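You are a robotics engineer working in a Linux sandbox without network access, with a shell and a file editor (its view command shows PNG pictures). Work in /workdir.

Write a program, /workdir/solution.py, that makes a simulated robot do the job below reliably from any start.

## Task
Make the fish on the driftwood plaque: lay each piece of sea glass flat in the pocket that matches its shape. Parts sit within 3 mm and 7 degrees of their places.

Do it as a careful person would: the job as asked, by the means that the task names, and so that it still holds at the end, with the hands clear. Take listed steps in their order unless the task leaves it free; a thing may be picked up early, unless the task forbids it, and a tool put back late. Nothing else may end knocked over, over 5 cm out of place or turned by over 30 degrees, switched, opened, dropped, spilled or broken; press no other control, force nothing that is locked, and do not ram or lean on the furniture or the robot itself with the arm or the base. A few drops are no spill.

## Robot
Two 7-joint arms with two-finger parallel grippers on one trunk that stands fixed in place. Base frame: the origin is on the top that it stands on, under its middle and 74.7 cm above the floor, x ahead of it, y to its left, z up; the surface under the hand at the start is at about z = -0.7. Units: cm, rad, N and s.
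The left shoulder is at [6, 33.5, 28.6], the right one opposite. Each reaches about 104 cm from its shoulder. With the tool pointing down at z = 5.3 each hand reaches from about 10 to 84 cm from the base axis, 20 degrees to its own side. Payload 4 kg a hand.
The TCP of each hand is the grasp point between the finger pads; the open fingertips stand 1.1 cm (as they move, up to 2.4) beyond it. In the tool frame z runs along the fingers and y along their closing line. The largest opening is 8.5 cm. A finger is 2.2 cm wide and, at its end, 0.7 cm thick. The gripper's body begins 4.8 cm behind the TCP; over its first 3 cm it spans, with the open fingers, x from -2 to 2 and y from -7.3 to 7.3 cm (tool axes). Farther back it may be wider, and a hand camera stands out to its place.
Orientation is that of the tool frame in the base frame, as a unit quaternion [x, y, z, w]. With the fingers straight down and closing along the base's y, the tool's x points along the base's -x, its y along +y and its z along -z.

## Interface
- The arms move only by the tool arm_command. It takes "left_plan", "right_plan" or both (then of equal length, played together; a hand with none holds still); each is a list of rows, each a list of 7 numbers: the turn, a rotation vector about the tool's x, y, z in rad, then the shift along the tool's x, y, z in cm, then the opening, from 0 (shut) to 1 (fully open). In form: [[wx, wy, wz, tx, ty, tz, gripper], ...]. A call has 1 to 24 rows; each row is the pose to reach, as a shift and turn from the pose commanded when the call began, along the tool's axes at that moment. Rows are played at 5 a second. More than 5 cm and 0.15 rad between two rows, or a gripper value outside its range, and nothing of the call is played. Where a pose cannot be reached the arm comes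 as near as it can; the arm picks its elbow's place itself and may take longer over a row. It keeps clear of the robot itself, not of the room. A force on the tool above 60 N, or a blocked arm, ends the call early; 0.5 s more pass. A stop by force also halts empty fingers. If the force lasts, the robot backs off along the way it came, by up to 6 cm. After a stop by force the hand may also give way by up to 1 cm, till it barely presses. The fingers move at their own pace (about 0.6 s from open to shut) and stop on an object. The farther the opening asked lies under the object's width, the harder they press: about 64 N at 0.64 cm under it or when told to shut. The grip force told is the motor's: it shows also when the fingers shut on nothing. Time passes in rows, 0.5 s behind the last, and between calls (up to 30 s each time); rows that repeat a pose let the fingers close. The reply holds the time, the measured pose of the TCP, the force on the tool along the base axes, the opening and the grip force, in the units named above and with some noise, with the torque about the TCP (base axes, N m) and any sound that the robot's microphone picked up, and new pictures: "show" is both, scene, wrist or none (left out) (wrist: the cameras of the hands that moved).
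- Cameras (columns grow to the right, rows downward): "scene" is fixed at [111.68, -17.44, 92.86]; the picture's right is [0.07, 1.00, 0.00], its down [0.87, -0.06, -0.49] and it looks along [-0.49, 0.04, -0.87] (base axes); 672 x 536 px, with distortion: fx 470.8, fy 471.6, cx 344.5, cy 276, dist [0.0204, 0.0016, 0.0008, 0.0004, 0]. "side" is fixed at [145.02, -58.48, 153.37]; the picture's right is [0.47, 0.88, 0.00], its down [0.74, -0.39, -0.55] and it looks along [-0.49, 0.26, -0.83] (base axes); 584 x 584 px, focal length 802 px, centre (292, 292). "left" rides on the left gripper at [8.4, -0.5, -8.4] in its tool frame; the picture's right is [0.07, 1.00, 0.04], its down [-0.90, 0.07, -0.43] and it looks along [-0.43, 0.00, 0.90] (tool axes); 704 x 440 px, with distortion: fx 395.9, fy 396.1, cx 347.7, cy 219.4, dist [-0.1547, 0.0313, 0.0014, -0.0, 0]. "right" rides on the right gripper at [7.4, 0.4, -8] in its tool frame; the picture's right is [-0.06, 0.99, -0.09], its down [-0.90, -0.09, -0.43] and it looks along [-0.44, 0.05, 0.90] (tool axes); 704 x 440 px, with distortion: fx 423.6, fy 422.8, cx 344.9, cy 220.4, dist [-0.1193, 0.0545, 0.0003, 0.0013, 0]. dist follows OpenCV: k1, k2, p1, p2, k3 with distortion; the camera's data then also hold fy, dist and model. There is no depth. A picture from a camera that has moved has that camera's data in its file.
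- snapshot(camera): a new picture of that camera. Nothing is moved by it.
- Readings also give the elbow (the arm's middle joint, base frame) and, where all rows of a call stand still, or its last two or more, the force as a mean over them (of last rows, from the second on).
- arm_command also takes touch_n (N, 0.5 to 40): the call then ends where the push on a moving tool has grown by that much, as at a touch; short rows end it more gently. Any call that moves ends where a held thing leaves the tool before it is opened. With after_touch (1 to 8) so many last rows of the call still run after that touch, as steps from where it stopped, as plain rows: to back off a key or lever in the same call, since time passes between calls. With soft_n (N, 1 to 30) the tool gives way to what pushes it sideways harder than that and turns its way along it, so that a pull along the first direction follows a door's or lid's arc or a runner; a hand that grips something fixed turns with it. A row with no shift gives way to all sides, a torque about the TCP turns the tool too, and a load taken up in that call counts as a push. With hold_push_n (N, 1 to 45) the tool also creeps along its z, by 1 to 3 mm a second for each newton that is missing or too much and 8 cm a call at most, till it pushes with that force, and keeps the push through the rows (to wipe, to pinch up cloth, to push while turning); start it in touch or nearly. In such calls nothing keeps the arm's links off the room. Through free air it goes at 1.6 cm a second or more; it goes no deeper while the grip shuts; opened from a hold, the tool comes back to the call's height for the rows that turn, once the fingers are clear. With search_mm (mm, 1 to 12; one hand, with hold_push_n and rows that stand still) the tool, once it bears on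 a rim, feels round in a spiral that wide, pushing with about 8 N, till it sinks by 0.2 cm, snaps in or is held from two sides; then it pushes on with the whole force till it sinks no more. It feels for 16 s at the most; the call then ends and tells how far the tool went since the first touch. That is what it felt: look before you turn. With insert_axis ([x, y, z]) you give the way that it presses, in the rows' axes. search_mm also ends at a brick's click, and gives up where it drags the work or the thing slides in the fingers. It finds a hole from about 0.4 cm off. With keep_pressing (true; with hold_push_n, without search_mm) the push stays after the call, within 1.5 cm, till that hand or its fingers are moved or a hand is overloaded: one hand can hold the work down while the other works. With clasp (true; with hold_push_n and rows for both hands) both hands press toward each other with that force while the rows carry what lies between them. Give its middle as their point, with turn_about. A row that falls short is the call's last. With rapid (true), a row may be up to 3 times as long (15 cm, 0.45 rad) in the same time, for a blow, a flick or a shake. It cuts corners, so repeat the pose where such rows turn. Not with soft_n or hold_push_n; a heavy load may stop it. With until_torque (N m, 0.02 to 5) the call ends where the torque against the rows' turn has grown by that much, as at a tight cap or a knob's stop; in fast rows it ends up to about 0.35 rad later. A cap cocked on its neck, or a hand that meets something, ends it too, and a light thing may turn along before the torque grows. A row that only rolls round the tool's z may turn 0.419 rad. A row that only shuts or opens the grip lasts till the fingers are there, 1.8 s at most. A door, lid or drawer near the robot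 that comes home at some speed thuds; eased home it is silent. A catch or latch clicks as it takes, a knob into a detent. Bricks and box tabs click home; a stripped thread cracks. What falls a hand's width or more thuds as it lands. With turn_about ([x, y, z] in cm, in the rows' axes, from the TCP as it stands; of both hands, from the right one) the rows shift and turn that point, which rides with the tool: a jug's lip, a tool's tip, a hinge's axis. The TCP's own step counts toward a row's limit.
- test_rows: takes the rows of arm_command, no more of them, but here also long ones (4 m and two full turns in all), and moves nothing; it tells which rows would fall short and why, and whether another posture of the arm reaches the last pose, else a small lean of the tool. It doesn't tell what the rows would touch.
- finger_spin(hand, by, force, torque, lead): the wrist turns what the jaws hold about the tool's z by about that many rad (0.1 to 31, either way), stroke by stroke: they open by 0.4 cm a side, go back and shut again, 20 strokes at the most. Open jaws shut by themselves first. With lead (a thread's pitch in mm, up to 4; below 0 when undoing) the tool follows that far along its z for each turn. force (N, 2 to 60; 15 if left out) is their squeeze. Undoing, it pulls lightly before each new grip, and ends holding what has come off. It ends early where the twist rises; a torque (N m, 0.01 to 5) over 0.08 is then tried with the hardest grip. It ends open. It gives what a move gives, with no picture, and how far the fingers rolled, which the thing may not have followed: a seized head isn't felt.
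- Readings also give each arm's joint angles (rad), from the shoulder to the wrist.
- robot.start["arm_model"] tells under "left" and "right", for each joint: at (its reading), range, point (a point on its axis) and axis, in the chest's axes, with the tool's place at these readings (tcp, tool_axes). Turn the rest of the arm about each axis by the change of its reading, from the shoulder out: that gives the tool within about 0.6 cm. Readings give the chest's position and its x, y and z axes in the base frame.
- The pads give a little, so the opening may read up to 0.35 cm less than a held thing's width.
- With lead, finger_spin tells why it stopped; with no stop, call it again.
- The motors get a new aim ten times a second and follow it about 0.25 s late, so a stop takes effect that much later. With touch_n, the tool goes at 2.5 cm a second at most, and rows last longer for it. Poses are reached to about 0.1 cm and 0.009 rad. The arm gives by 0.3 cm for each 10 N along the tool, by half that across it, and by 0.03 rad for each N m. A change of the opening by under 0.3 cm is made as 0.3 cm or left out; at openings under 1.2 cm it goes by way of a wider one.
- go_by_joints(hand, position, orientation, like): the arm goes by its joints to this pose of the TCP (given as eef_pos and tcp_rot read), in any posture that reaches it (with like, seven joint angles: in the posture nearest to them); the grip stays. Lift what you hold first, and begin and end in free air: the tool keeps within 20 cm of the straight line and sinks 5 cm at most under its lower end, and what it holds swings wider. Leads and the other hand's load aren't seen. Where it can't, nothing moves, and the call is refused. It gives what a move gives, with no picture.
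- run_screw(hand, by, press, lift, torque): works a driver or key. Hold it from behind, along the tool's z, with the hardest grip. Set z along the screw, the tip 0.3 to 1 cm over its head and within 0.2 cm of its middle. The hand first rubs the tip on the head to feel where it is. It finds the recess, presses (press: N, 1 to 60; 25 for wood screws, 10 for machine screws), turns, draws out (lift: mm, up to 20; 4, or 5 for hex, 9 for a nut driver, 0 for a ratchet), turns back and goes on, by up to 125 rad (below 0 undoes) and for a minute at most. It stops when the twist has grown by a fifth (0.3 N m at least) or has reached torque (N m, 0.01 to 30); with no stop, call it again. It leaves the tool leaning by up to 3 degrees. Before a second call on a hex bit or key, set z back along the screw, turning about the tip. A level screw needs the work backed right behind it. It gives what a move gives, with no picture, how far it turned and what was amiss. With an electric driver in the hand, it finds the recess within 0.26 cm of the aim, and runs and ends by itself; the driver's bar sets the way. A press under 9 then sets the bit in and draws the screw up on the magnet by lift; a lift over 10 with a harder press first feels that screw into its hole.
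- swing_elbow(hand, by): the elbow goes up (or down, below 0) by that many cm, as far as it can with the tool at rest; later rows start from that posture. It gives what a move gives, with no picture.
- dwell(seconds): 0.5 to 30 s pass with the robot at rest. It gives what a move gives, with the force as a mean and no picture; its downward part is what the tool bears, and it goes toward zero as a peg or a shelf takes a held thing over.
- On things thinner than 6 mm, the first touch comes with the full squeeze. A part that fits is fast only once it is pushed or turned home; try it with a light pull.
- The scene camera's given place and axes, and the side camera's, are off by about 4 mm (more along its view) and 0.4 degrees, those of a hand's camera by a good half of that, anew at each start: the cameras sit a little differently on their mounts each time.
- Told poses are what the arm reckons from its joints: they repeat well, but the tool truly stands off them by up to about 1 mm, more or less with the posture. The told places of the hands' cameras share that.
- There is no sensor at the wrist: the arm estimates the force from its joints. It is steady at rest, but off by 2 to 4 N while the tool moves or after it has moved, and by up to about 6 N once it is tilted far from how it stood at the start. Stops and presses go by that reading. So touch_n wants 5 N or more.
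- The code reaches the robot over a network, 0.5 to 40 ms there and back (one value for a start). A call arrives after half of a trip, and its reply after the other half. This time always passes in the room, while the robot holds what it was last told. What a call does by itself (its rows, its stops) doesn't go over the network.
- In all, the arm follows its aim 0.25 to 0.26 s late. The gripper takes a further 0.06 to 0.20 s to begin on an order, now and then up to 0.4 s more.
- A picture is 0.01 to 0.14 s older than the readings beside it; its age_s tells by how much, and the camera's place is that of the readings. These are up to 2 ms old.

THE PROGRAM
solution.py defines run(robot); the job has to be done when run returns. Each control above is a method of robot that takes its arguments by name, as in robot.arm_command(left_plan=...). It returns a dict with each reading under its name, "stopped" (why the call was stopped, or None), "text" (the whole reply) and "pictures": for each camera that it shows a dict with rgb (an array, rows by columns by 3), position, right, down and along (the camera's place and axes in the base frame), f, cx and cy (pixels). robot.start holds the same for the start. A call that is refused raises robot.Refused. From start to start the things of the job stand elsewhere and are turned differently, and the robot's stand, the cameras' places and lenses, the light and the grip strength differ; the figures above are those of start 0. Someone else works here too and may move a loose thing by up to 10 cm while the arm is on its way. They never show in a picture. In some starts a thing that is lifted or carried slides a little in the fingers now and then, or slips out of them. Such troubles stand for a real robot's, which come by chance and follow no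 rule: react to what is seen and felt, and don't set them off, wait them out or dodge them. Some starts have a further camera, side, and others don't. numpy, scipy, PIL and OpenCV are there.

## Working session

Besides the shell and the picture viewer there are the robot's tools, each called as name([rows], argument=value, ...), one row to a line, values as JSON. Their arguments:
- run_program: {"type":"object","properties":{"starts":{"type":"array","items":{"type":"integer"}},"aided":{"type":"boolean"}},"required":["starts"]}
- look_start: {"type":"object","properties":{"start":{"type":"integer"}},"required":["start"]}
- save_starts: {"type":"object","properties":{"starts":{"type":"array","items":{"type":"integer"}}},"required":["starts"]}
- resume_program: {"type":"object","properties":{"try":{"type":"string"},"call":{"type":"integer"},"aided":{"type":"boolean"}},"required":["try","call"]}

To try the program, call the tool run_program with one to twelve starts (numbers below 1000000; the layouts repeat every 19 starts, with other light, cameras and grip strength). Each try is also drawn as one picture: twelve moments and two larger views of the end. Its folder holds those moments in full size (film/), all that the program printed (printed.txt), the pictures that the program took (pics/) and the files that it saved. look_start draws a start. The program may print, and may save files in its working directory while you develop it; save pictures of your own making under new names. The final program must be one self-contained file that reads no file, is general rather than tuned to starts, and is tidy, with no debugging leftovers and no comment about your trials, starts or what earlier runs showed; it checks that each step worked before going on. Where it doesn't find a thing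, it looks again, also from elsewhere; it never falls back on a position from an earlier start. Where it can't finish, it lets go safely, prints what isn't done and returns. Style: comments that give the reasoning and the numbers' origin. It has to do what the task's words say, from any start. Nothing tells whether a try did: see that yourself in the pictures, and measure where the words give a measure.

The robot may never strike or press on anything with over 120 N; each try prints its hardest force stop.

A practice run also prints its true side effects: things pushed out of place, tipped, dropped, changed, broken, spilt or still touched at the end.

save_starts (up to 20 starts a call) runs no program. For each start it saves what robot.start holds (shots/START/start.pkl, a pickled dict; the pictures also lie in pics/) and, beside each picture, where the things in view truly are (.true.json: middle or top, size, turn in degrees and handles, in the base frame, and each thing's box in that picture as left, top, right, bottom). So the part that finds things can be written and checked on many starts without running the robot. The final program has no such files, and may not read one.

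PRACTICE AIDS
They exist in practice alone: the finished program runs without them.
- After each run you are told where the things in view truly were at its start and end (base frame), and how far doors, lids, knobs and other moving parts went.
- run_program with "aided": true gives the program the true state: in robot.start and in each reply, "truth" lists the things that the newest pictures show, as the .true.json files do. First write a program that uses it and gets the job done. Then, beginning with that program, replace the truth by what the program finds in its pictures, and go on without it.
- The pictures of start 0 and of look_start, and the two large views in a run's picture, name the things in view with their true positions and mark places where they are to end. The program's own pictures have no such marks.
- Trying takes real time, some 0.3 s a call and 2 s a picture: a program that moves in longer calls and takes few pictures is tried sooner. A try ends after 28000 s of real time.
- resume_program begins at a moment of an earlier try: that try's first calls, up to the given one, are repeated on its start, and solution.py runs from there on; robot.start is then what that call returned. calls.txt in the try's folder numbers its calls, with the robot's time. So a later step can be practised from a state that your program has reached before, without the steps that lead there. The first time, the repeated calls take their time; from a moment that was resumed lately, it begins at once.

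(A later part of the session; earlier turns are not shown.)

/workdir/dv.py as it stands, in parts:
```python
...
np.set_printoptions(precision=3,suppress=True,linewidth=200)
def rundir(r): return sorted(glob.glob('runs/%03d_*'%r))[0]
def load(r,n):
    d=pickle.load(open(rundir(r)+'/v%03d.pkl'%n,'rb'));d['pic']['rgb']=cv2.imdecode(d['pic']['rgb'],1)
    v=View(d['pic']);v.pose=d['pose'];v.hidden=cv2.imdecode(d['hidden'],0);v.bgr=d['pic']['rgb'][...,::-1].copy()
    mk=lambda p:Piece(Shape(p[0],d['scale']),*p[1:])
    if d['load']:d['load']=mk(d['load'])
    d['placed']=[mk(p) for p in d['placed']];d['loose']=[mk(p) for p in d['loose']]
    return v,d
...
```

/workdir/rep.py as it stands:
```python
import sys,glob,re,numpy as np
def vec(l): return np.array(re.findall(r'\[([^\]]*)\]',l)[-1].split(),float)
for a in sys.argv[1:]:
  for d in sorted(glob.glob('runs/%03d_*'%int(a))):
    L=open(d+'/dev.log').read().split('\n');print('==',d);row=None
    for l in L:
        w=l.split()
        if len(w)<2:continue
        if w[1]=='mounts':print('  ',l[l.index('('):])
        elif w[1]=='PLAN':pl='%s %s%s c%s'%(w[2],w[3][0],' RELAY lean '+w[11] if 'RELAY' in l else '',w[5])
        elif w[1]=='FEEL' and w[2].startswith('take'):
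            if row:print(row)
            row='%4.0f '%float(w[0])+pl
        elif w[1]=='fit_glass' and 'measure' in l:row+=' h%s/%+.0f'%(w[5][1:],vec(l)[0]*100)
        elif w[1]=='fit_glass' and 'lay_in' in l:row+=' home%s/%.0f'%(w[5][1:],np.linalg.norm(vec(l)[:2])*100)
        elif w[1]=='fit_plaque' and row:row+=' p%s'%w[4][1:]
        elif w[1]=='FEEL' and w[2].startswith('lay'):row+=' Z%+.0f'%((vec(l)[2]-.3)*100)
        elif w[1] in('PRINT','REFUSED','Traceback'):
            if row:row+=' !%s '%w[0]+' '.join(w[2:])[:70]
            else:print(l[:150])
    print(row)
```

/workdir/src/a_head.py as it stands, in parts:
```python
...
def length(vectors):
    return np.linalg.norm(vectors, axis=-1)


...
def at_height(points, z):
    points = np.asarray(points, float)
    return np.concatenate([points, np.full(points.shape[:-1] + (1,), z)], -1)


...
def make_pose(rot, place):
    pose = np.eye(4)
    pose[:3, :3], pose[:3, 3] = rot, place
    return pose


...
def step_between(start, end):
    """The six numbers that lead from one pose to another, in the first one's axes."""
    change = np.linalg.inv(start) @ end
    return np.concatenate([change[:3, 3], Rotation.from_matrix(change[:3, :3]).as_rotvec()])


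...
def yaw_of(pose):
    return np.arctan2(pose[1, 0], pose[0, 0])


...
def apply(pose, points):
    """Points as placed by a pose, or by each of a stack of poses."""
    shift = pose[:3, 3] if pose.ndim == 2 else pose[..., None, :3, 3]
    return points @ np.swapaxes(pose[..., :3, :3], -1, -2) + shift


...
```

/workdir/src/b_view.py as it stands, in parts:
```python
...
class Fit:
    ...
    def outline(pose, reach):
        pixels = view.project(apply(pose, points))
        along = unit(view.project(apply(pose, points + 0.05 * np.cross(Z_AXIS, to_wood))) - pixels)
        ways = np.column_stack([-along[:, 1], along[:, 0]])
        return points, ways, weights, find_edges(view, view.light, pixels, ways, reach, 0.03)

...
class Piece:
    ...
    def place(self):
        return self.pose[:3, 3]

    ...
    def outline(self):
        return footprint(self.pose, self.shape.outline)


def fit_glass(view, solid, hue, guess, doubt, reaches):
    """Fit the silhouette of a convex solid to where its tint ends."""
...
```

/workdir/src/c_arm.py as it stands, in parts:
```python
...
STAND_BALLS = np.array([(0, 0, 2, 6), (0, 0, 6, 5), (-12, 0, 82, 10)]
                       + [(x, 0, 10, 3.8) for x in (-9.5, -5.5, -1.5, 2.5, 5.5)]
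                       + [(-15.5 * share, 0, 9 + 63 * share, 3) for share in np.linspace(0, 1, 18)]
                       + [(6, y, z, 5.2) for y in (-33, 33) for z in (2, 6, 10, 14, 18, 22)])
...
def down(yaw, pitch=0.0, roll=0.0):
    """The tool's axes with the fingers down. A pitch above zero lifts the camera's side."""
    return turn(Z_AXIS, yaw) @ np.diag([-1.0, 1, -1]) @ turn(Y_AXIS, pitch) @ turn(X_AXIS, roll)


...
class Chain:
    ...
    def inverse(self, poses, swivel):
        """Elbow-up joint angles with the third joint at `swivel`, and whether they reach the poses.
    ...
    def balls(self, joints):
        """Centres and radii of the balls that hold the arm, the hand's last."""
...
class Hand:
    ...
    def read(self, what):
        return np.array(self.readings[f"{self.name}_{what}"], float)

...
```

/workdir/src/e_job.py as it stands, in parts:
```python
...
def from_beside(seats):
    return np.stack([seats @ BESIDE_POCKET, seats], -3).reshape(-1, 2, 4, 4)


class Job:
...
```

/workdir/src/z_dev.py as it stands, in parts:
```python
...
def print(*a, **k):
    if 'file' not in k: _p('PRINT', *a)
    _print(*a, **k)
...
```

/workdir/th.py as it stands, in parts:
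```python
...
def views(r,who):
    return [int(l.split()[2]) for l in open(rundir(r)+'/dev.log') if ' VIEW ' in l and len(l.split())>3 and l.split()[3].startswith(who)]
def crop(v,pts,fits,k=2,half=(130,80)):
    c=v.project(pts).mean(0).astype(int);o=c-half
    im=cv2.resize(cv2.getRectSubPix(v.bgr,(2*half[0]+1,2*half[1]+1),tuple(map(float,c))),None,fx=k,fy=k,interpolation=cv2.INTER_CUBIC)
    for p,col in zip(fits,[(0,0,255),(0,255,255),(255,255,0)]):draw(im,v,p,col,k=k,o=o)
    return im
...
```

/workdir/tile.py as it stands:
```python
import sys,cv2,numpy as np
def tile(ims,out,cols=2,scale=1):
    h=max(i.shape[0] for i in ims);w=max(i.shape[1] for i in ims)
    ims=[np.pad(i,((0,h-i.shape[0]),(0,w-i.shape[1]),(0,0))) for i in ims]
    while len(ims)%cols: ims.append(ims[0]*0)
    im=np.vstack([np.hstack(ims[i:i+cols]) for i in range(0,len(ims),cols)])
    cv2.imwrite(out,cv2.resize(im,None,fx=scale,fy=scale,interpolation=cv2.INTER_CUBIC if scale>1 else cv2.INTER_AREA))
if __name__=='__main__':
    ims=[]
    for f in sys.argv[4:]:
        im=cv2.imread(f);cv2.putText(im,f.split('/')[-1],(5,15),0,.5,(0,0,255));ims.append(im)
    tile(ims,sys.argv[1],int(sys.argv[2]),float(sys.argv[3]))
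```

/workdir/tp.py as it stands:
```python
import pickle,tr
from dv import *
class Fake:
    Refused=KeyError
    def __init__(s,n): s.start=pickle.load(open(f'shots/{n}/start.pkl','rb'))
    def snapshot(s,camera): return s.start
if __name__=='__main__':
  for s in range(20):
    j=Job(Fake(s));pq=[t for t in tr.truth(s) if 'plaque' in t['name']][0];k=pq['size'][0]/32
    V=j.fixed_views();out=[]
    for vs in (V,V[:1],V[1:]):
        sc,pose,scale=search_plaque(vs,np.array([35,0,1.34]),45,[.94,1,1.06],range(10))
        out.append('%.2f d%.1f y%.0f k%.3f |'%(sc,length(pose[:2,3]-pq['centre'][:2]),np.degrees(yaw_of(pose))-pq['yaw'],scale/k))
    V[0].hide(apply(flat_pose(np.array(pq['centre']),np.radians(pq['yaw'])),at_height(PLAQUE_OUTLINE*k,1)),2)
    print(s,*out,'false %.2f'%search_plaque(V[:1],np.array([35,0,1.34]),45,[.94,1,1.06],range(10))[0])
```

```bash
cd /workdir && cat th.py; cat tc.py; python3 rep.py 008
```

```text
from dv import *
def views(r,who):
    return [int(l.split()[2]) for l in open(rundir(r)+'/dev.log') if ' VIEW ' in l and len(l.split())>3 and l.split()[3].startswith(who)]
def crop(v,pts,fits,k=2,half=(130,80)):
    c=v.project(pts).mean(0).astype(int);o=c-half
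    im=cv2.resize(cv2.getRectSubPix(v.bgr,(2*half[0]+1,2*half[1]+1),tuple(map(float,c))),None,fx=k,fy=k,interpolation=cv2.INTER_CUBIC)
    for p,col in zip(fits,[(0,0,255),(0,255,255),(255,255,0)]):draw(im,v,p,col,k=k,o=o)
    return im
if __name__=='__main__':
  r=int(sys.argv[1]);ims=[]
  for n in views(r,'find_pocket'):
    v,d=load(r,n-1);L=d['load'];v2,d2=load(r,n)
    piv=flat_pose([0,0,fingertip(d['gap'])-.4]);solid=apply(np.linalg.inv(piv)@L.pose,L.shape.solid)
    yc=(solid[:,1].max()+solid[:,1].min())/2;solid[:,1]-=yc
    print('#',L.shape.index,d['hand'],'yc %.2f'%yc)
    for vv,dd in((v,d),(v2,d2)):
        vv.hidden[:]=0;g=dd['tool']@piv;out=[];P=[]
        for doubt in([.3,.1,.03,.004,.01,.03],[.5,.05,.4,.004,.3,.03]):
            f=fit_glass(vv,solid,L.hue,g,doubt,[.3,.15,.1]);out+=['%.2f'%f.agreement,step_between(g,f.pose)];P.append(apply(f.pose,solid))
        print('    ',*out);ims.append(crop(vv,P[0],P[:1],1.7))
  tile(ims,'v/a.png',4)
from th import *
r=int(sys.argv[1]);ims=[]
def err(d,sh,p,tool):
    c=apply(p,at_height((sh.outline.max(0)+sh.outline.min(0))/2,0))
    t=min([t for t in d['truth'] if 'glass' in t['name']],key=lambda t:length(t['centre']-c))
    return ((c-t['centre'])@tool[:3,:3])[:2]
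E=[]
for n in views(r,'find_pocket'):
    v,d=load(r,n-1);L=d['load'];v.hidden[:]=0;p=d['tool']@L.pose;sh=L.shape
    v0,d0=load(r,n-2);p0=flat_pose([*p[:2,3],d['ground']+sh.height/2],yaw_of(p))
    f0=fit_glass(v0,sh.solid,L.hue,p0,[.3,.3,.01,.002,.002,.1],[.3,.15,.1])
    f1=fit_glass(v,sh.solid,L.hue,p,[.3,.3,.01,.002,.002,.1],[.3,.15,.1])
    v2,d2=load(r,n+1);p2=d2['plaque']@sh.home
    f2=fit_glass(v2,sh.solid,L.hue,p2,[.3,.3,.01,.002,.002,.1],[.3,.15,.1])
    E.append([err(d0,sh,f0.pose,d0['tool']),err(d,sh,p,d['tool']),err(d,sh,f1.pose,d['tool']),err(d2,sh,f2.pose,d2['tool']),err(d2,sh,p2,d2['tool'])])
    print(sh.index,d['hand'][0],*E[-1],'%.2f %.2f %.2f'%(f0.agreement,f1.agreement,f2.agreement))
    if sh.index in(6,0,3):
        for vv,f in((v0,f0),(v,f1),(v2,f2)):P=apply(f.pose,sh.solid);ims.append(crop(vv,P,[P],2.8,(100,90)))
print(np.mean(E,0),np.std(E,0));tile(ims,'v/a.png',3)
== runs/008_start0
   0.0 Traceback (most recent call last):
None
== runs/008_start1
   (33.22 11.10 1.62 -80.0) scale 0.9799 [0.024 0.019 0.018 0.027 0.017 0.025]
  73 #3 l c4.6 h.88/+16 p.92 h.80/+12 Z-8 home.81/3
  97 #9 l c4.1 h.99/+2 p.91 h.90/+30 !106.1 the bubble has shifted in the fingers
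 125 #9 l c1.7 h.96/+8 p.00 h.86/-4 Z-4 home.75/5
 146 #2 l c7.0 h.98/+7 p.97 h.97/-44 !157.4 the middle slice has shifted in the fingers
 176 #2 l c3.7 h.97/+8 p.97 h.96/+1 Z-7 home.76/5
 197 #8 l c9.6 h.00/+3 p.95 h.98/-10 Z+27 Z+47 Z+44 Z+31 Z+44 Z+26 Z+46 Z+44 !227.7 the belly fin doesn't sink into its pocket
 247 #8 l c2.6 h.98/-0 p.98 h.97/+10 Z-5 home.66/3
 271 #0 l c10.3 h.90/+9 p.91 h.95/-3 Z-9 home.86/3
 309 #6 r c11.4 h.82/+3 p.91 h.94/+4 Z-3 home.88/5
 345 #7 l c30.8 h.94/+2 p.95 h.84/-1 Z-3 home.86/8
 374 #4 l RELAY lean 0.60 c52.3
 403 #4 r c6.1 h.92/+23 !406.2 the tail root has shifted in the fingers
 424 #4 r c5.7 h.82/+8 p.87 h.83/-10 Z+11 home.93/10
 458 #5 l c9.0 h.69/+1 p.99 h.93/-1 Z-5 home.98/1
 492 #1 l RELAY lean 0.60 c55.2
 518 #1 l c8.6 h.00/+0 p.97 h.92/+2 Z-4 home.70/8 !547.2 empty []
== runs/008_start2
   (32.22 -4.10 1.42 -87.9) scale 1.0496 [0.032 0.024 0.021 0.029 0.02  0.023]
  72 #9 r c1.8 h.92/+7 p.92 h.85/-2 Z-1 home.69/20
  95 #0 r c3.4 h.91/+5 p.90 h.98/-0 Z-2 home.99/5
 119 #4 r c4.1 h.86/+7 p.90 h.83/-2 Z-4 home.91/5
 146 #7 r c5.3 h.92/+0 p.91 h.72/-0 Z-3 home.88/5
 173 #1 r c5.4 h.93/-0 p.97 h.90/-5 Z+1 home.97/5
 206 #3 l c15.6 h.87/-1 p.99 h.94/+0 Z+2 home.88/5
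 234 #5 l c11.8 h.86/+3 p.98 h.87/-9 Z+8 home.95/7
 269 #6 r c11.9 h.84/+2 p.85 h.91/-6 Z-2 home.99/8
 302 #2 r RELAY lean 0.45 c50.8
 331 #2 l c2.3 h.97/+5 p.00 h.58/+23 !337.7 the middle slice has shifted in the fingers
 355 #2 l c3.0 h.96/+3 p.96 h.95/+2 Z-2 home.96/7
 379 #8 l RELAY lean 0.60 c54.1
 408 #8 r c5.1 h.97/+10 p.97 h.90/+0 Z-4 home.70/1 !434.5 empty []
== runs/008_start6
   (20.50 -11.63 1.47 -58.2) scale 0.9446 [0.052 0.024 0.042 0.024 0.02  0.017]
  62 #3 r c3.0 h.85/+4 p.96 h.83/-0 Z+0 home.82/7
  87 #9 r c6.6 h.96/+6 p.98 h.72/-1 Z+0 home.78/4
 113 #1 r c7.1 h.00/+1 p.93 h.00/+4 Z-2 home.92/4
 136 #4 r c9.9 h.85/-1 p.86 h.88/-1 Z-3 home.91/11
 178 #6 l c11.1 h.87/+9 p.91 h.94/+4 Z-0 home.87/4
 206 #5 l c18.0 h.89/+8 p.82 h.73/+7 Z-1 home.95/9
 243 #0 r c13.2 h.94/+3 !247.2 the right hand can't get there
 265 #0 r c22.9 h.93/+4 !268.7 the right hand can't get there
 286 #0 r c32.9 h.93/+4 p.96 h.88/+5 Z-2 home.99/2
 316 #2 r RELAY lean 0.45 c51.5
 338 #2 r c11.3 h.99/+2 p.94 h.99/-6 Z-2 home.99/2
 375 #8 r RELAY lean 0.30 c51.4
 405 #8 l c5.0 h.90/+1 p.80 h.92/+1 Z+0 home.88/6
 439 #7 r RELAY lean 0.45 c57.9
 465 #7 r c2.3 h.93/+6 p.97 h.73/+1 Z-3 home.71/4 !493.6 empty []
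```

```bash
cd /workdir && python3 - <<'E'
s=open('dv.py').read()
s=s.replace("def rundir(r): return sorted(glob.glob('runs/%03d_*'%r))[0]","""def rundir(r):
    r=str(r).split(':');return sorted(glob.glob('runs/%03d_start%s'%(int(r[0]),r[1] if len(r)>1 else '*')))[0]""").replace("r=int(sys.argv[1]);ims","r=sys.argv[1];ims")
open('dv.py','w').write(s)
E
cat > ts.py <<'E'
from th import *
def terr(d,L):
    p=d['tool']@L.pose;sh=L.shape
    c=apply(p,at_height((sh.outline.max(0)+sh.outline.min(0))/2,0))
    T=[t for t in d['truth'] if 'glass' in t['name']]
    if not T:return None
    t=min(T,key=lambda t:length(t['centre']-c))
    return (t['centre']-c)@d['tool'][:3,:3],np.round((t['yaw']-np.degrees(yaw_of(p))+90)%180-90,1),{k:v for k,v in t.items() if k not in('centre','name','box','yaw')}
if __name__=='__main__':
  for r in sys.argv[1:]:
    for l in open(rundir(r)+'/dev.log'):
        if 'fit_glass measure_load' in l:
            w=l.split();n=int(w[3][1:]);v,d=load(r,n)
            print(r,w[0],n,'#',d['load'].shape.index,d['hand'][0],w[5],l[l.index('['):][:24],'TRUE',*terr(d,d['load'])[:2])
  print(terr(d,d['load'])[2])
E
python3 ts.py 8:1 8:2
```

```text
8:1 77.1 14 # 3 l 0.88 [ 0.16  -0.024  0.004 -0 TRUE [-0.029 -0.034 -0.043] -0.2
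8:1 81.6 15 # 3 l 0.80 [ 0.123  0.01  -0.002 -0 TRUE [-0.029  0.025 -0.02 ] -0.2
8:1 100.7 18 # 9 l 0.99 [ 0.025 -0.027  0.005  0 TRUE [-0.015  0.013  0.02 ] -0.2
8:1 106.1 19 # 9 l 0.90 [ 0.3   -0.003 -0.001  0 TRUE [-0.483  0.032  0.184] -0.8
8:1 128.4 22 # 9 l 0.96 [ 0.081 -0.029  0.003 -0 TRUE [-0.067 -0.059  0.01 ] -0.2
8:1 131.3 23 # 9 l 0.86 [-0.043 -0.008  0.001 -0 TRUE [ 0.03  -0.002 -0.059] 0.2
8:1 149.5 26 # 2 l 0.98 [ 0.071  0.01  -0.006 -0 TRUE [0.029 0.043 0.014] -0.2
8:1 157.4 27 # 2 l 0.97 [-0.439  0.002 -0.006  0 TRUE [ 0.416 -0.024  0.09 ] 0.1
8:1 179.2 30 # 2 l 0.97 [ 0.085  0.01  -0.003 -0 TRUE [-0.035 -0.008  0.008] 0.3
8:1 182.3 31 # 2 l 0.96 [ 0.007  0.012  0.007  0 TRUE [ 0.079  0.008 -0.053] -0.1
8:1 200.7 34 # 8 l 1.00 [ 0.034 -0.009 -0.003 -0 TRUE [0.031 0.034 0.018] -0.4
8:1 207.6 35 # 8 l 0.98 [-0.102 -0.001 -0.004  0 TRUE [ 0.104 -0.057 -0.026] -2.8
8:1 250.4 38 # 8 l 0.98 [-0.004 -0.003 -0.001  0 TRUE [0.096 0.059 0.037] -0.0
8:1 253.6 39 # 8 l 0.97 [ 0.095 -0.001 -0.005  0 TRUE [-0.052  0.009 -0.003] -2.3
8:1 274.2 42 # 0 l 0.90 [ 0.089 -0.016 -0.002  0 TRUE [ 0.029 -0.039 -0.063] -0.3
8:1 285.9 43 # 0 l 0.95 [-0.034 -0.004  0.004 -0 TRUE [ 0.051 -0.032 -0.064] -0.2
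8:1 312.7 46 # 6 r 0.82 [ 0.028  0.042 -0.001 -0 TRUE [-0.08  -0.052  0.017] -0.4
8:1 320.9 47 # 6 r 0.94 [ 0.035 -0.026 -0.003  0 TRUE [-0.046 -0.045  0.047] -0.0
8:1 348.3 50 # 7 l 0.94 [ 0.019  0.011 -0.006 -0 TRUE [-0.017  0.026 -0.011] -0.3
8:1 357.2 51 # 7 l 0.84 [-0.009 -0.018 -0.004  0 TRUE [-0.054 -0.01  -0.054] -0.2
8:1 406.2 56 # 4 r 0.92 [ 0.227  0.045 -0.    -0 TRUE [-0.178 -0.008 -0.044] -0.1
8:1 427.4 59 # 4 r 0.82 [ 0.084  0.013 -0.002  0 TRUE [-0.056 -0.004 -0.074] 0.2
8:1 434.1 60 # 4 r 0.83 [-0.105 -0.005 -0.002  0 TRUE [ 0.106 -0.035  0.124] 1.0
8:1 462.3 67 # 5 l 0.69 [ 0.007 -0.002 -0.002  0 TRUE [ 0.003 -0.048 -0.061] -0.0
8:1 475.2 68 # 5 l 0.93 [-0.014 -0.02  -0.003  0 TRUE [ 0.098 -0.03   0.029] -0.1
8:1 521.7 73 # 1 l 1.00 [ 0.005 -0.019 -0.003 -0 TRUE [ 0.107 -0.004 -0.016] -0.3
8:1 531.3 74 # 1 l 0.92 [ 0.016 -0.01   0.002  0 TRUE [ 0.093  0.05  -0.067] 0.3
8:2 76.1 14 # 9 r 0.92 [ 0.069 -0.005  0.004  0 TRUE [-0.074  0.027  0.05 ] -0.2
8:2 79.0 15 # 9 r 0.85 [-0.017 -0.023  0.002  0 TRUE [ 0.009 -0.002  0.042] 0.0
8:2 98.5 18 # 0 r 0.91 [ 0.049  0.019 -0.006 -0 TRUE [-0.022 -0.044  0.047] 0.4
8:2 102.6 19 # 0 r 0.98 [-0.    -0.015 -0.     0 TRUE [ 0.028 -0.007 -0.044] -0.2
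8:2 122.2 22 # 4 r 0.86 [ 0.074 -0.001 -0.005  0 TRUE [-0.022 -0.028 -0.002] -0.7
8:2 127.7 23 # 4 r 0.83 [-0.016 -0.01  -0.001 -0 TRUE [ 0.031 -0.024 -0.008] -0.2
8:2 149.4 26 # 7 r 0.92 [ 0.001 -0.025 -0.005  0 TRUE [ 0.021 -0.027  0.025] -0.1
8:2 155.1 27 # 7 r 0.72 [-0.     0.016 -0.002 -0 TRUE [ 0.051 -0.019  0.033] -0.1
8:2 177.1 30 # 1 r 0.93 [-0.002  0.004 -0.004  0 TRUE [ 0.026 -0.011  0.005] -0.3
8:2 183.7 31 # 1 r 0.90 [-0.046  0.005 -0.     0 TRUE [ 0.025 -0.009  0.023] 0.0
8:2 210.4 34 # 3 l 0.87 [-0.014  0.001 -0.005 -0 TRUE [-0.042  0.032 -0.005] 0.6
8:2 218.5 35 # 3 l 0.94 [ 0.002  0.016 -0.006 -0 TRUE [-0.032 -0.013  0.032] -0.1
8:2 237.5 38 # 5 l 0.86 [ 0.033  0.047 -0.003 -0 TRUE [-0.096  0.042  0.009] 0.0
8:2 246.6 39 # 5 l 0.87 [-0.091  0.013 -0.001 -0 TRUE [-0.046  0.06   0.027] -0.2
8:2 272.7 42 # 6 r 0.84 [ 0.018  0.001 -0.001  0 TRUE [ 0.022  0.03  -0.011] 0.9
8:2 283.9 43 # 6 r 0.91 [-0.059  0.04  -0.003 -0 TRUE [0.087 0.006 0.017] 0.1
8:2 334.6 48 # 2 l 0.97 [ 0.05  -0.001 -0.007  0 TRUE [-0.001 -0.004 -0.016] -0.2
8:2 337.7 49 # 2 l 0.58 [ 0.233  0.002 -0.008  0 TRUE [-0.351  0.008  0.274] 0.0
8:2 358.9 52 # 2 l 0.96 [ 0.032  0.005 -0.006  0 TRUE [ 0.04  -0.003  0.029] 0.1
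8:2 361.5 53 # 2 l 0.95 [ 0.018  0.023 -0.006  0 TRUE [ 0.065  0.015 -0.04 ] 0.2
8:2 411.8 58 # 8 r 0.97 [ 0.104  0.015 -0.001 -0 TRUE [-0.049  0.062 -0.003] -0.1
8:2 417.6 59 # 8 r 0.90 [ 0.004 -0.017 -0.002 -0 TRUE [ 0.1   -0.009  0.016] 0.2
{'size': [4.2, 3.0, 1.5], 'tilt': 0, 'foot_top_z': [3.8, 5.3]}
```

```bash
cd /workdir && python3 - <<'E'
from ts import *
for r,ns in (('8:1',[18,19,26,27,34,35,38,39,56,59,60]),('8:2',[48,49])):
  for n in ns:
    v,d=load(r,n);print(r,n,*terr(d,d['load']),d['gap'])
E
awk '$1>195 && $1<256' runs/008_start1/dev.log | cut -c1-200
```

```text
8:1 18 [-0.015  0.013  0.02 ] -0.2 {'size': [3.6, 3.0, 1.4], 'tilt': 0, 'foot_top_z': [3.9, 5.3]} 2.46
8:1 19 [-0.483  0.032  0.184] -0.8 {'size': [3.6, 3.0, 1.4], 'tilt': 4, 'foot_top_z': [3.7, 5.3]} 2.46
8:1 26 [0.029 0.043 0.014] -0.2 {'size': [3.2, 5.8, 1.4], 'tilt': 0, 'foot_top_z': [3.9, 5.4]} 5.81
8:1 27 [ 0.416 -0.024  0.09 ] 0.1 {'size': [3.2, 5.8, 1.4], 'tilt': 1, 'foot_top_z': [3.9, 5.3]} 5.81
8:1 34 [0.031 0.034 0.018] -0.4 {'size': [3.9, 2.8, 1.4], 'tilt': 0, 'foot_top_z': [3.9, 5.3]} 3.74
8:1 35 [ 0.104 -0.057 -0.026] -2.8 {'size': [3.9, 2.8, 1.4], 'tilt': 0, 'foot_top_z': [4.0, 5.4]} 3.74
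8:1 38 [0.096 0.059 0.037] -0.0 {'size': [3.9, 2.8, 1.4], 'tilt': 0, 'foot_top_z': [4.0, 5.3]} 3.51
8:1 39 [-0.052  0.009 -0.003] -2.3 {'size': [3.9, 2.8, 1.4], 'tilt': 1, 'foot_top_z': [4.0, 5.4]} 3.51
8:1 56 [-0.178 -0.008 -0.044] -0.1 {'size': [4.0, 3.7, 1.4], 'tilt': 0, 'foot_top_z': [3.9, 5.3]} 3.43
8:1 59 [-0.056 -0.004 -0.074] 0.2 {'size': [4.0, 3.7, 1.4], 'tilt': 0, 'foot_top_z': [3.9, 5.2]} 3.74
8:1 60 [ 0.106 -0.035  0.124] 1.0 {'size': [4.0, 3.7, 1.4], 'tilt': 3, 'foot_top_z': [3.8, 5.5]} 3.74
8:2 48 [-0.001 -0.004 -0.016] -0.2 {'size': [3.4, 6.3, 1.5], 'tilt': 0, 'foot_top_z': [3.6, 5.0]} 6.24
8:2 49 [-0.351  0.008  0.274] 0.0 {'size': [3.4, 6.3, 1.5], 'tilt': 0, 'foot_top_z': [3.6, 5.1]} 6.24
 195.1   . arm l move<take [52.85, 16.15, 4.55] F [-0.4, 0.3, 1.7] gap 4.84 0.0 q3 0.39  
 197.0   . arm l feel_to<take [52.83, 16.14, 2.56] F [-0.4, -2.3, 1.2] gap 4.84 0.1 q3 0.38  
 197.0 FEEL take False rest [-0.032  0.009 -0.015]
 198.5   . arm l set_gap<take [52.83, 16.15, 2.56] F [-0.7, -2.4, 1.2] gap 3.74 38.6 q3 0.38  
 199.8   . arm l move<take [52.83, 16.14, 6.92] F [-0.8, 0.5, -2.4] gap 3.74 38.3 q3 0.42  
 200.7   . arm l look<lay_in [52.84, 16.18, 6.87] F [-0.8, 0.6, -2.8] gap 3.74 37.9 q3 0.42  
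 200.7 VIEW 34 lay_in
 200.7 fit_glass measure_load<lay_in v34 agree 1.00 vis 1.00 [ 0.034 -0.009 -0.003 -0.     0.002  0.005]
 202.3   . go_ l travel<reach<find_pocket<lay_in [48.11, 14.26, 6.91] F [-0.6, -1.2, -1.1] gap 3.74 37.9 dq 0.02  
 206.7   . go_ l travel<reach<find_pocket<lay_in [23.44, 12.22, 6.95] F [1.1, 0.5, -0.7] gap 3.74 36.1 dq 0.03  
 207.6   . arm l look<find_pocket<lay_in [23.44, 12.22, 6.93] F [0.3, 0.0, -0.2] gap 3.74 36.5 q3 -0.01  
 207.6 VIEW 35 find_pocket<lay_in
 207.6 fit_plaque v35 agree 0.95 vis 0.38 [ 0.016  0.038  0.015 -0.002 -0.     0.   ]
 207.6 fit_glass measure_load<find_pocket<lay_in v35 agree 0.98 vis 1.00 [-0.102 -0.001 -0.004  0.     0.001 -0.015]
 209.3   . arm l move<lay_in [27.66, 13.19, 4.81] F [-2.2, 0.2, 1.0] gap 3.74 36.1 q3 -0.02  
 210.9   . arm l feel_to<lay_in [27.51, 13.25, 4.37] F [-1.8, -0.6, -1.2] gap 3.74 35.7 q3 -0.02 stopped in row 5 (left hand): the force on the tool changed by as much 
 210.9 FEEL lay_in True rest [0.077 0.077 0.572]
 211.8   . arm l move<lay_in [27.68, 13.17, 4.86] F [-2.6, -0.8, -0.2] gap 3.74 37.1 q3 -0.03  
 213.2   . arm l feel_to<lay_in [27.71, 13.12, 4.57] F [-2.7, -0.4, 1.4] gap 3.74 36.1 q3 -0.03 stopped in row 5 (left hand): the force on the tool changed by as much 
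 213.2 FEEL lay_in True rest [-0.05  -0.095  0.772]
 214.2   . arm l move<lay_in [27.64, 13.26, 4.78] F [-1.6, -0.8, -0.7] gap 3.74 36.1 q3 -0.01  
 215.6   . arm l feel_to<lay_in [27.65, 13.23, 4.54] F [0.8, 0.7, 0.2] gap 3.74 36.6 q3 -0.01 stopped in row 5 (left hand): the force on the tool changed by as much 
 215.6 FEEL lay_in True rest [-0.014 -0.007  0.742]
 216.5   . arm l move<lay_in [27.64, 13.14, 4.88] F [1.0, 0.4, -1.9] gap 3.74 36.1 q3 -0.03  
 218.0   . arm l feel_to<lay_in [27.52, 13.1, 4.41] F [-0.7, -0.2, -0.7] gap 3.74 36.2 q3 -0.02 stopped in row 5 (left hand): the force on the tool changed by as much 
 218.0 FEEL lay_in True rest [ 0.046 -0.005  0.612]
 218.9   . arm l move<lay_in [27.64, 13.38, 4.84] F [-2.2, -0.5, 0.4] gap 3.74 36.4 q3 -0.01  
 220.6   . arm l feel_to<lay_in [27.65, 13.36, 4.54] F [-0.9, -0.4, -1.0] gap 3.74 36.4 q3 -0.01 stopped in row 5 (left hand): the force on the tool changed by as much 
 220.6 FEEL lay_in True rest [-0.051 -0.008  0.742]
 221.5   . arm l move<lay_in [27.64, 13.01, 4.88] F [-1.6, -0.1, -1.5] gap 3.74 36.6 q3 -0.01  
 223.2   . arm l feel_to<lay_in [27.54, 13.1, 4.36] F [-2.1, 0.4, -0.4] gap 3.74 36.1 q3 -0.01 stopped in row 6 (left hand): the force on the tool changed by as much 
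 223.2 FEEL lay_in True rest [0.081 0.086 0.563]
 224.1   . arm l move<lay_in [27.93, 13.14, 4.86] F [-2.9, -0.6, -1.6] gap 3.74 35.9 q3 -0.02  
 225.5   . arm l feel_to<lay_in [27.89, 13.21, 4.56] F [-1.3, 1.9, -0.1] gap 3.74 35.8 q3 -0.02 stopped in row 5 (left hand): the force on the tool changed by as much 
 225.5 FEEL lay_in True rest [-0.107 -0.096  0.762]
 226.4   . arm l move<lay_in [27.72, 13.31, 4.85] F [0.4, 0.8, -2.8] gap 3.74 36.4 q3 -0.01  
 227.7   . arm l feel_to<lay_in [27.8, 13.26, 4.54] F [-0.4, -1.0, 0.6] gap 3.74 36.4 q3 -0.01 stopped in row 4 (left hand): the force on the tool changed by as much 
 227.7 FEEL lay_in True rest [-0.038 -0.027  0.742]
 227.7 PRINT the belly fin doesn't sink into its pocket
 228.6   . arm l move<recover [27.68, 13.25, 6.88] F [0.3, 0.2, -0.6] gap 3.74 36.8 q3 -0.01  
 231.9   . go_ l travel<reach<set_down<recover [48.88, 19.34, 6.88] F [-1.4, -2.1, -0.9] gap 3.74 36.8 dq 0.02  
 236.4   . arm l feel_to<set_down<recover [48.92, 19.25, 2.56] F [-1.5, 0.9, 2.4] gap 3.74 36.7 q3 0.02 stopped in row 19 (left hand): the force on the tool changed by as muc 
 236.4 FEEL set_down<recover True rest [ 0.02  -0.067  0.395]
 237.7   . arm l set_gap<let_go<set_down<recover [48.9, 19.28, 2.54] F [-2.8, -1.3, 2.5] gap 4.13 0.4 q3 0.02  
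 239.0   . arm l move<let_go<set_down<recover [48.87, 19.32, 6.92] F [1.5, 1.6, -0.9] gap 4.13 0.0 q3 0.03  
 240.3   . arm l look<set_down<recover [48.89, 19.32, 6.9] F [1.8, 1.3, -0.5] gap 8.5 0.1 q3 0.03  
 240.3 VIEW 36 set_down<recover
 240.3 seen v36 t0.2 #8(49.04 19.02 0.31 -31.6):1.00
 240.3 loose #2(80,-40):0.53*1 #5(-4,72):0.50*1 #1(24,-68):0.75*0 #2(54,80):0.62*0 #9(-16,69):0.82*1 #7(15,56):0.96*2 #6(9,13):0.95*3 #0(28,-24):0.98*3 #4(15,26):0.96*3 #8(49,19):1.00*1
 240.3 PLAN #8 left cost 3.6 w 3.49 gripcost 0.7 lean 0.00 t0.3 grasp (49.09 19.01 2.60 82.4) 
 242.6   . go_ l travel<reach<approach [49.11, 19.01, 6.88] F [-0.1, -1.1, -1.1] gap 8.5 0.0 dq 0.03  
 243.5   . arm l look<approach [49.1, 19.02, 6.89] F [0.1, -1.2, -1.1] gap 8.5 0.0 q3 0.03  
 243.5 VIEW 37 approach
 243.5 seen v37 t0.2 #8(49.03 19.00 0.31 -32.0):1.00
 243.5 PLAN #8 left cost 2.6 w 3.49 gripcost 0.7 lean 0.00 t0.1 grasp (49.08 18.99 2.60 82.0) 
 245.0   . arm l move<take [49.06, 18.98, 4.52] F [-0.2, 0.8, 2.6] gap 4.64 0.0 q3 0.03  
 246.9   . arm l feel_to<take [49.09, 19.0, 2.56] F [0.4, 0.2, -0.7] gap 4.64 0.1 q3 0.03  
 246.9 FEEL take False rest [-0.011 -0.009 -0.04 ]
 248.2   . arm l set_gap<take [49.09, 19.0, 2.58] F [0.4, 0.2, -0.3] gap 3.51 34.5 q3 0.03  
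 249.5   . arm l move<take [49.08, 18.97, 6.93] F [-1.3, 0.4, -1.1] gap 3.51 34.4 q3 0.04  
 250.4   . arm l look<lay_in [49.08, 18.97, 6.91] F [-1.5, -0.2, -1.1] gap 3.51 35.2 q3 0.04  
 250.4 VIEW 38 lay_in
 250.4 fit_glass measure_load<lay_in v38 agree 0.98 vis 1.00 [-0.004 -0.003 -0.001  0.     0.001  0.004]
 252.6   . go_ l travel<reach<find_pocket<lay_in [23.93, 10.5, 6.99] F [-1.2, -0.3, 1.3] gap 3.51 34.8 dq 0.02  
 253.6   . arm l look<find_pocket<lay_in [23.92, 10.51, 6.97] F [-1.2, -0.4, 0.9] gap 3.51 34.5 q3 0.02  
 253.6 VIEW 39 find_pocket<lay_in
 253.6 fit_plaque v39 agree 0.98 vis 0.42 [-0.01  -0.013  0.037 -0.001 -0.    -0.   ]
 253.6 fit_glass measure_load<find_pocket<lay_in v39 agree 0.97 vis 1.00 [ 0.095 -0.001 -0.005  0.     0.002 -0.002]
 255.3   . arm l move<lay_in [27.52, 12.94, 4.89] F [-1.5, -1.6, 1.3] gap 3.51 34.2 q3 0.01  
```

```bash
cd /workdir && python3 - <<'E'
from ts import *
ims=[]
for r,ns in (('8:1',[34,35,38,39,18,19]),):
  for n in ns:
    v,d=load(r,n);L=d['load'];v.hidden[:]=0
    P=apply(d['tool'],L.solid)
    pads=make_pose(down(0),[0,0,L.place[2]]);solid=apply(np.linalg.inv(pads),L.solid);g=d['tool']@pads
    f=fit_glass(v,solid,L.hue,g,[.3,.05,.01,.002,.004,.1],[.4,.2,.1])
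    f2=fit_glass(v,solid,L.hue,g,[.3,.05,.2,.002,.06,.1],[.4,.2,.1])
    print(n,step_between(g,f.pose),f.agreement,step_between(g,f2.pose),f2.agreement)
    ims.append(crop(v,P,[P],3,(110,80)))
tile(ims,'v/a.png',2)
E
```

```text
34 [ 0.03  -0.014 -0.003 -0.     0.002  0.01 ] 1.0 [ 0.058 -0.002 -0.017  0.     0.041 -0.005] 1.0
35 [-0.085  0.005 -0.005  0.     0.001 -0.042] 0.9559411677804811 [-0.029  0.013 -0.067  0.     0.045 -0.047] 0.9556176022201537
38 [-0.005 -0.003 -0.001  0.     0.001  0.006] 0.9792834068737369 [-0.006 -0.001  0.006  0.     0.018  0.001] 0.9881656804733728
39 [ 0.104 -0.002 -0.004  0.     0.002 -0.011] 0.9911197657099794 [ 0.134 -0.002 -0.037  0.     0.044 -0.02 ] 0.99115311702219
18 [ 0.024 -0.033  0.005  0.    -0.001 -0.001] 0.9859626462916268 [-0.045 -0.028  0.092  0.     0.011 -0.002] 0.9750192704130601
19 [ 0.301 -0.005 -0.002 -0.    -0.001 -0.02 ] 0.897188045114562 [ 0.342 -0.012 -0.076  0.    -0.044 -0.01 ] 0.9123736703882648
```

View /workdir/v/a.png

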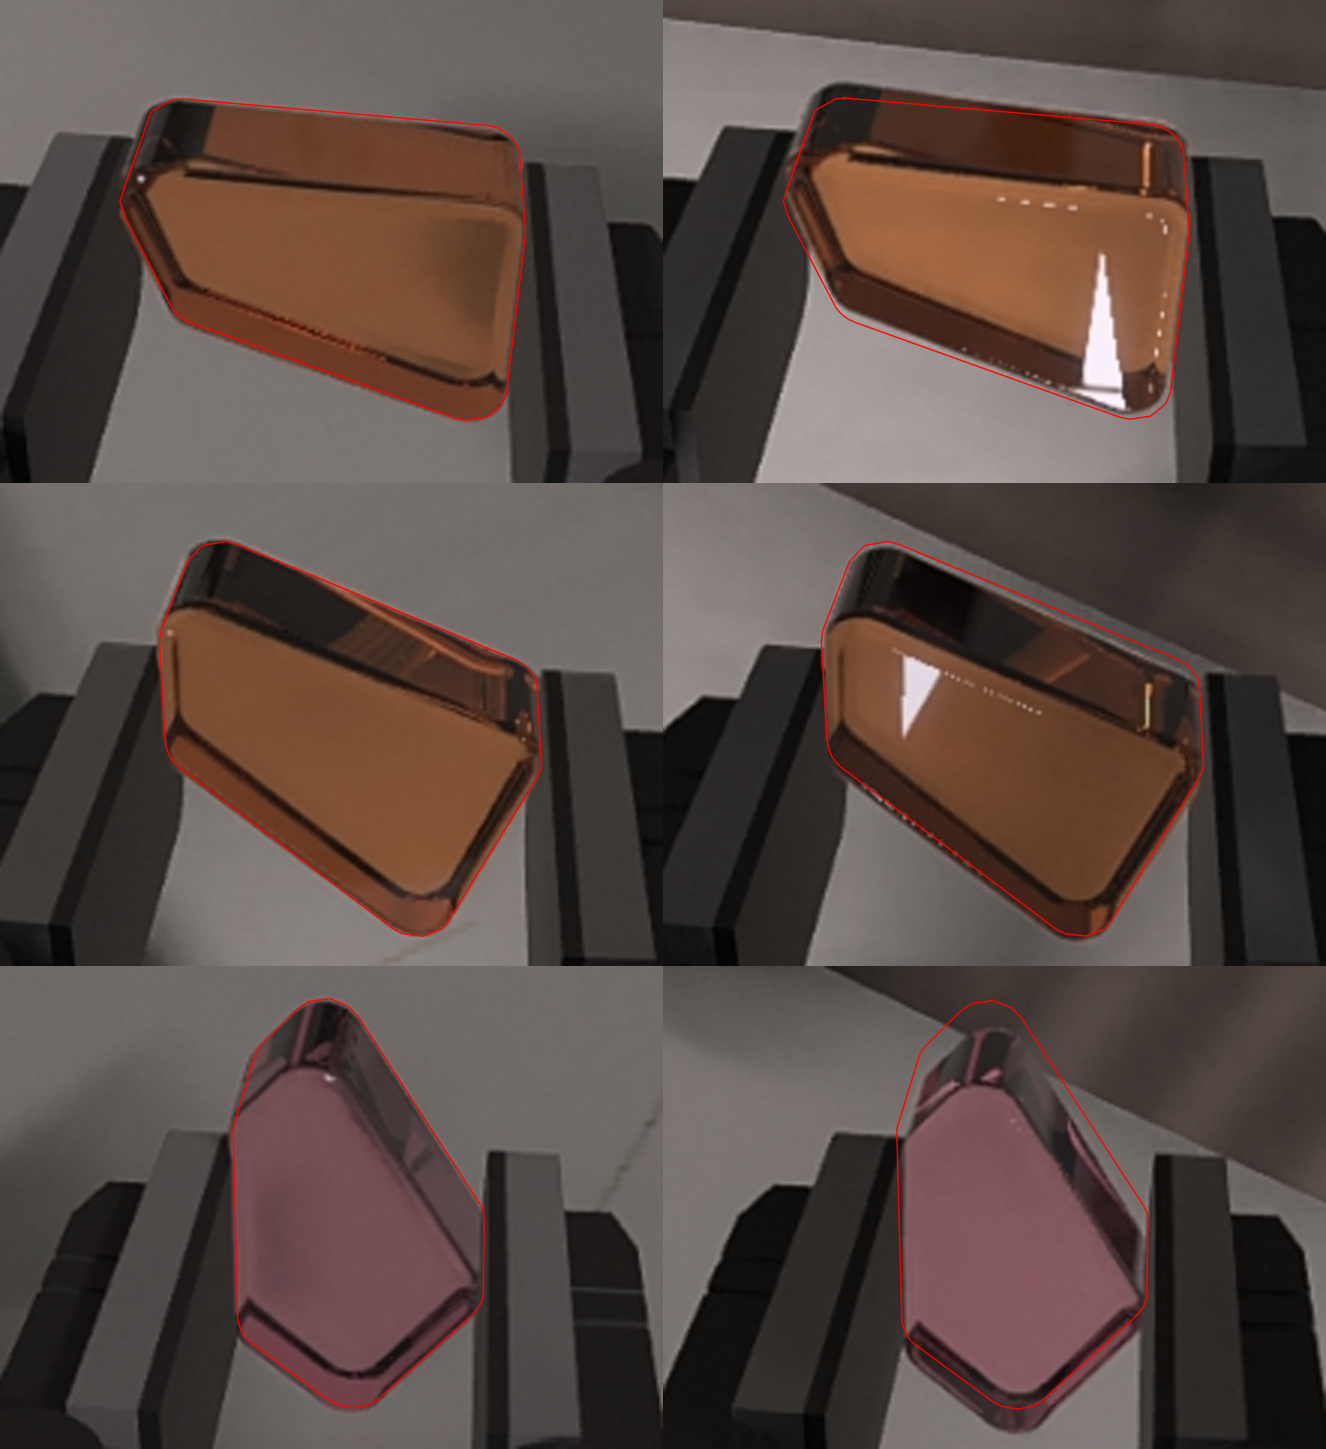

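```bash
cd /workdir && awk '$1>225 && $1<250' runs/008_start6/dev.log | grep -v '  \. ' | cut -c1-170; python3 - <<'E'
from tp import *
from th import *
r='8:6';n=[n for n in views(r,'lay_in') if load(r,n)[1]['load'] and load(r,n)[1]['load'].shape.index==0][0]
v,d=load(r,n);j=Job(Fake(6));h=j.hands[1];L=d['load'];j.room.ground=d['ground']
ch=from_beside(d['plaque']@L.shape.home@np.linalg.inv(L.pose))[0]
print(h.chain.low,h.chain.high)
for sw in(0,.4,-.4,.8,-.8):
    q,ok=h.chain.inverse(ch,sw);c,ra=h.chain.balls(q)
    print(sw,q[0],q[1],ok,[((cdist(cc[3:],STAND_BALLS[:,:3])-STAND_BALLS[:,3]).min(1)-ra[3:]).min().round(2) for cc in c])
E
```

```text
 240.0 VIEW 37 approach
 240.0 seen v37 t0.2 #0(32.75 -50.93 0.20 -97.1):0.96
 240.0 PLAN #0 right cost 13.2 w 4.69 gripcost 0.3 lean 0.00 t0.1 grasp (33.09 -51.03 2.34 72.3) 
 243.3 FEEL take False rest [-0.027 -0.007 -0.035]
 247.2 VIEW 38 lay_in
 247.2 fit_glass measure_load<lay_in v38 agree 0.94 vis 1.00 [ 0.032 -0.018 -0.007 -0.     0.003  0.004]
 247.2 PRINT the right hand can't get there
[-3.054 -2.199 -3.054  0.035 -3.054 -2.042 -3.054] [3.054 2.199 3.054 2.531 3.054 2.042 3.054]
0 [ 1.177  0.421 -0.     2.354  0.012  0.367  0.751] [ 1.271  0.546 -0.     2.276  0.013  0.322  0.656] [ True  True] [np.float64(3.4), np.float64(0.5)]
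0.4 [ 1.487  0.435  0.4    2.366 -0.419  0.404  1.207] [ 1.569  0.565  0.4    2.288 -0.577  0.384  1.257] [ True  True] [np.float64(3.4), np.float64(0.5)]
-0.4 [ 0.868  0.461 -0.4    2.343  0.461  0.41   0.282] [ 0.973  0.591 -0.4    2.265  0.617  0.392  0.049] [ True  True] [np.float64(3.4), np.float64(0.5)]
0.8 [ 1.776  0.512  0.8    2.376 -0.768  0.523  1.592] [ 1.846  0.661  0.8    2.298 -0.956  0.563  1.652] [ True  True] [np.float64(3.4), np.float64(0.5)]
-0.8 [ 0.584  0.572 -0.8    2.334  0.844  0.552 -0.123] [ 0.702  0.719 -0.8    2.255  1.018  0.594 -0.354] [ True  True] [np.float64(3.4), np.float64(0.5)]
```

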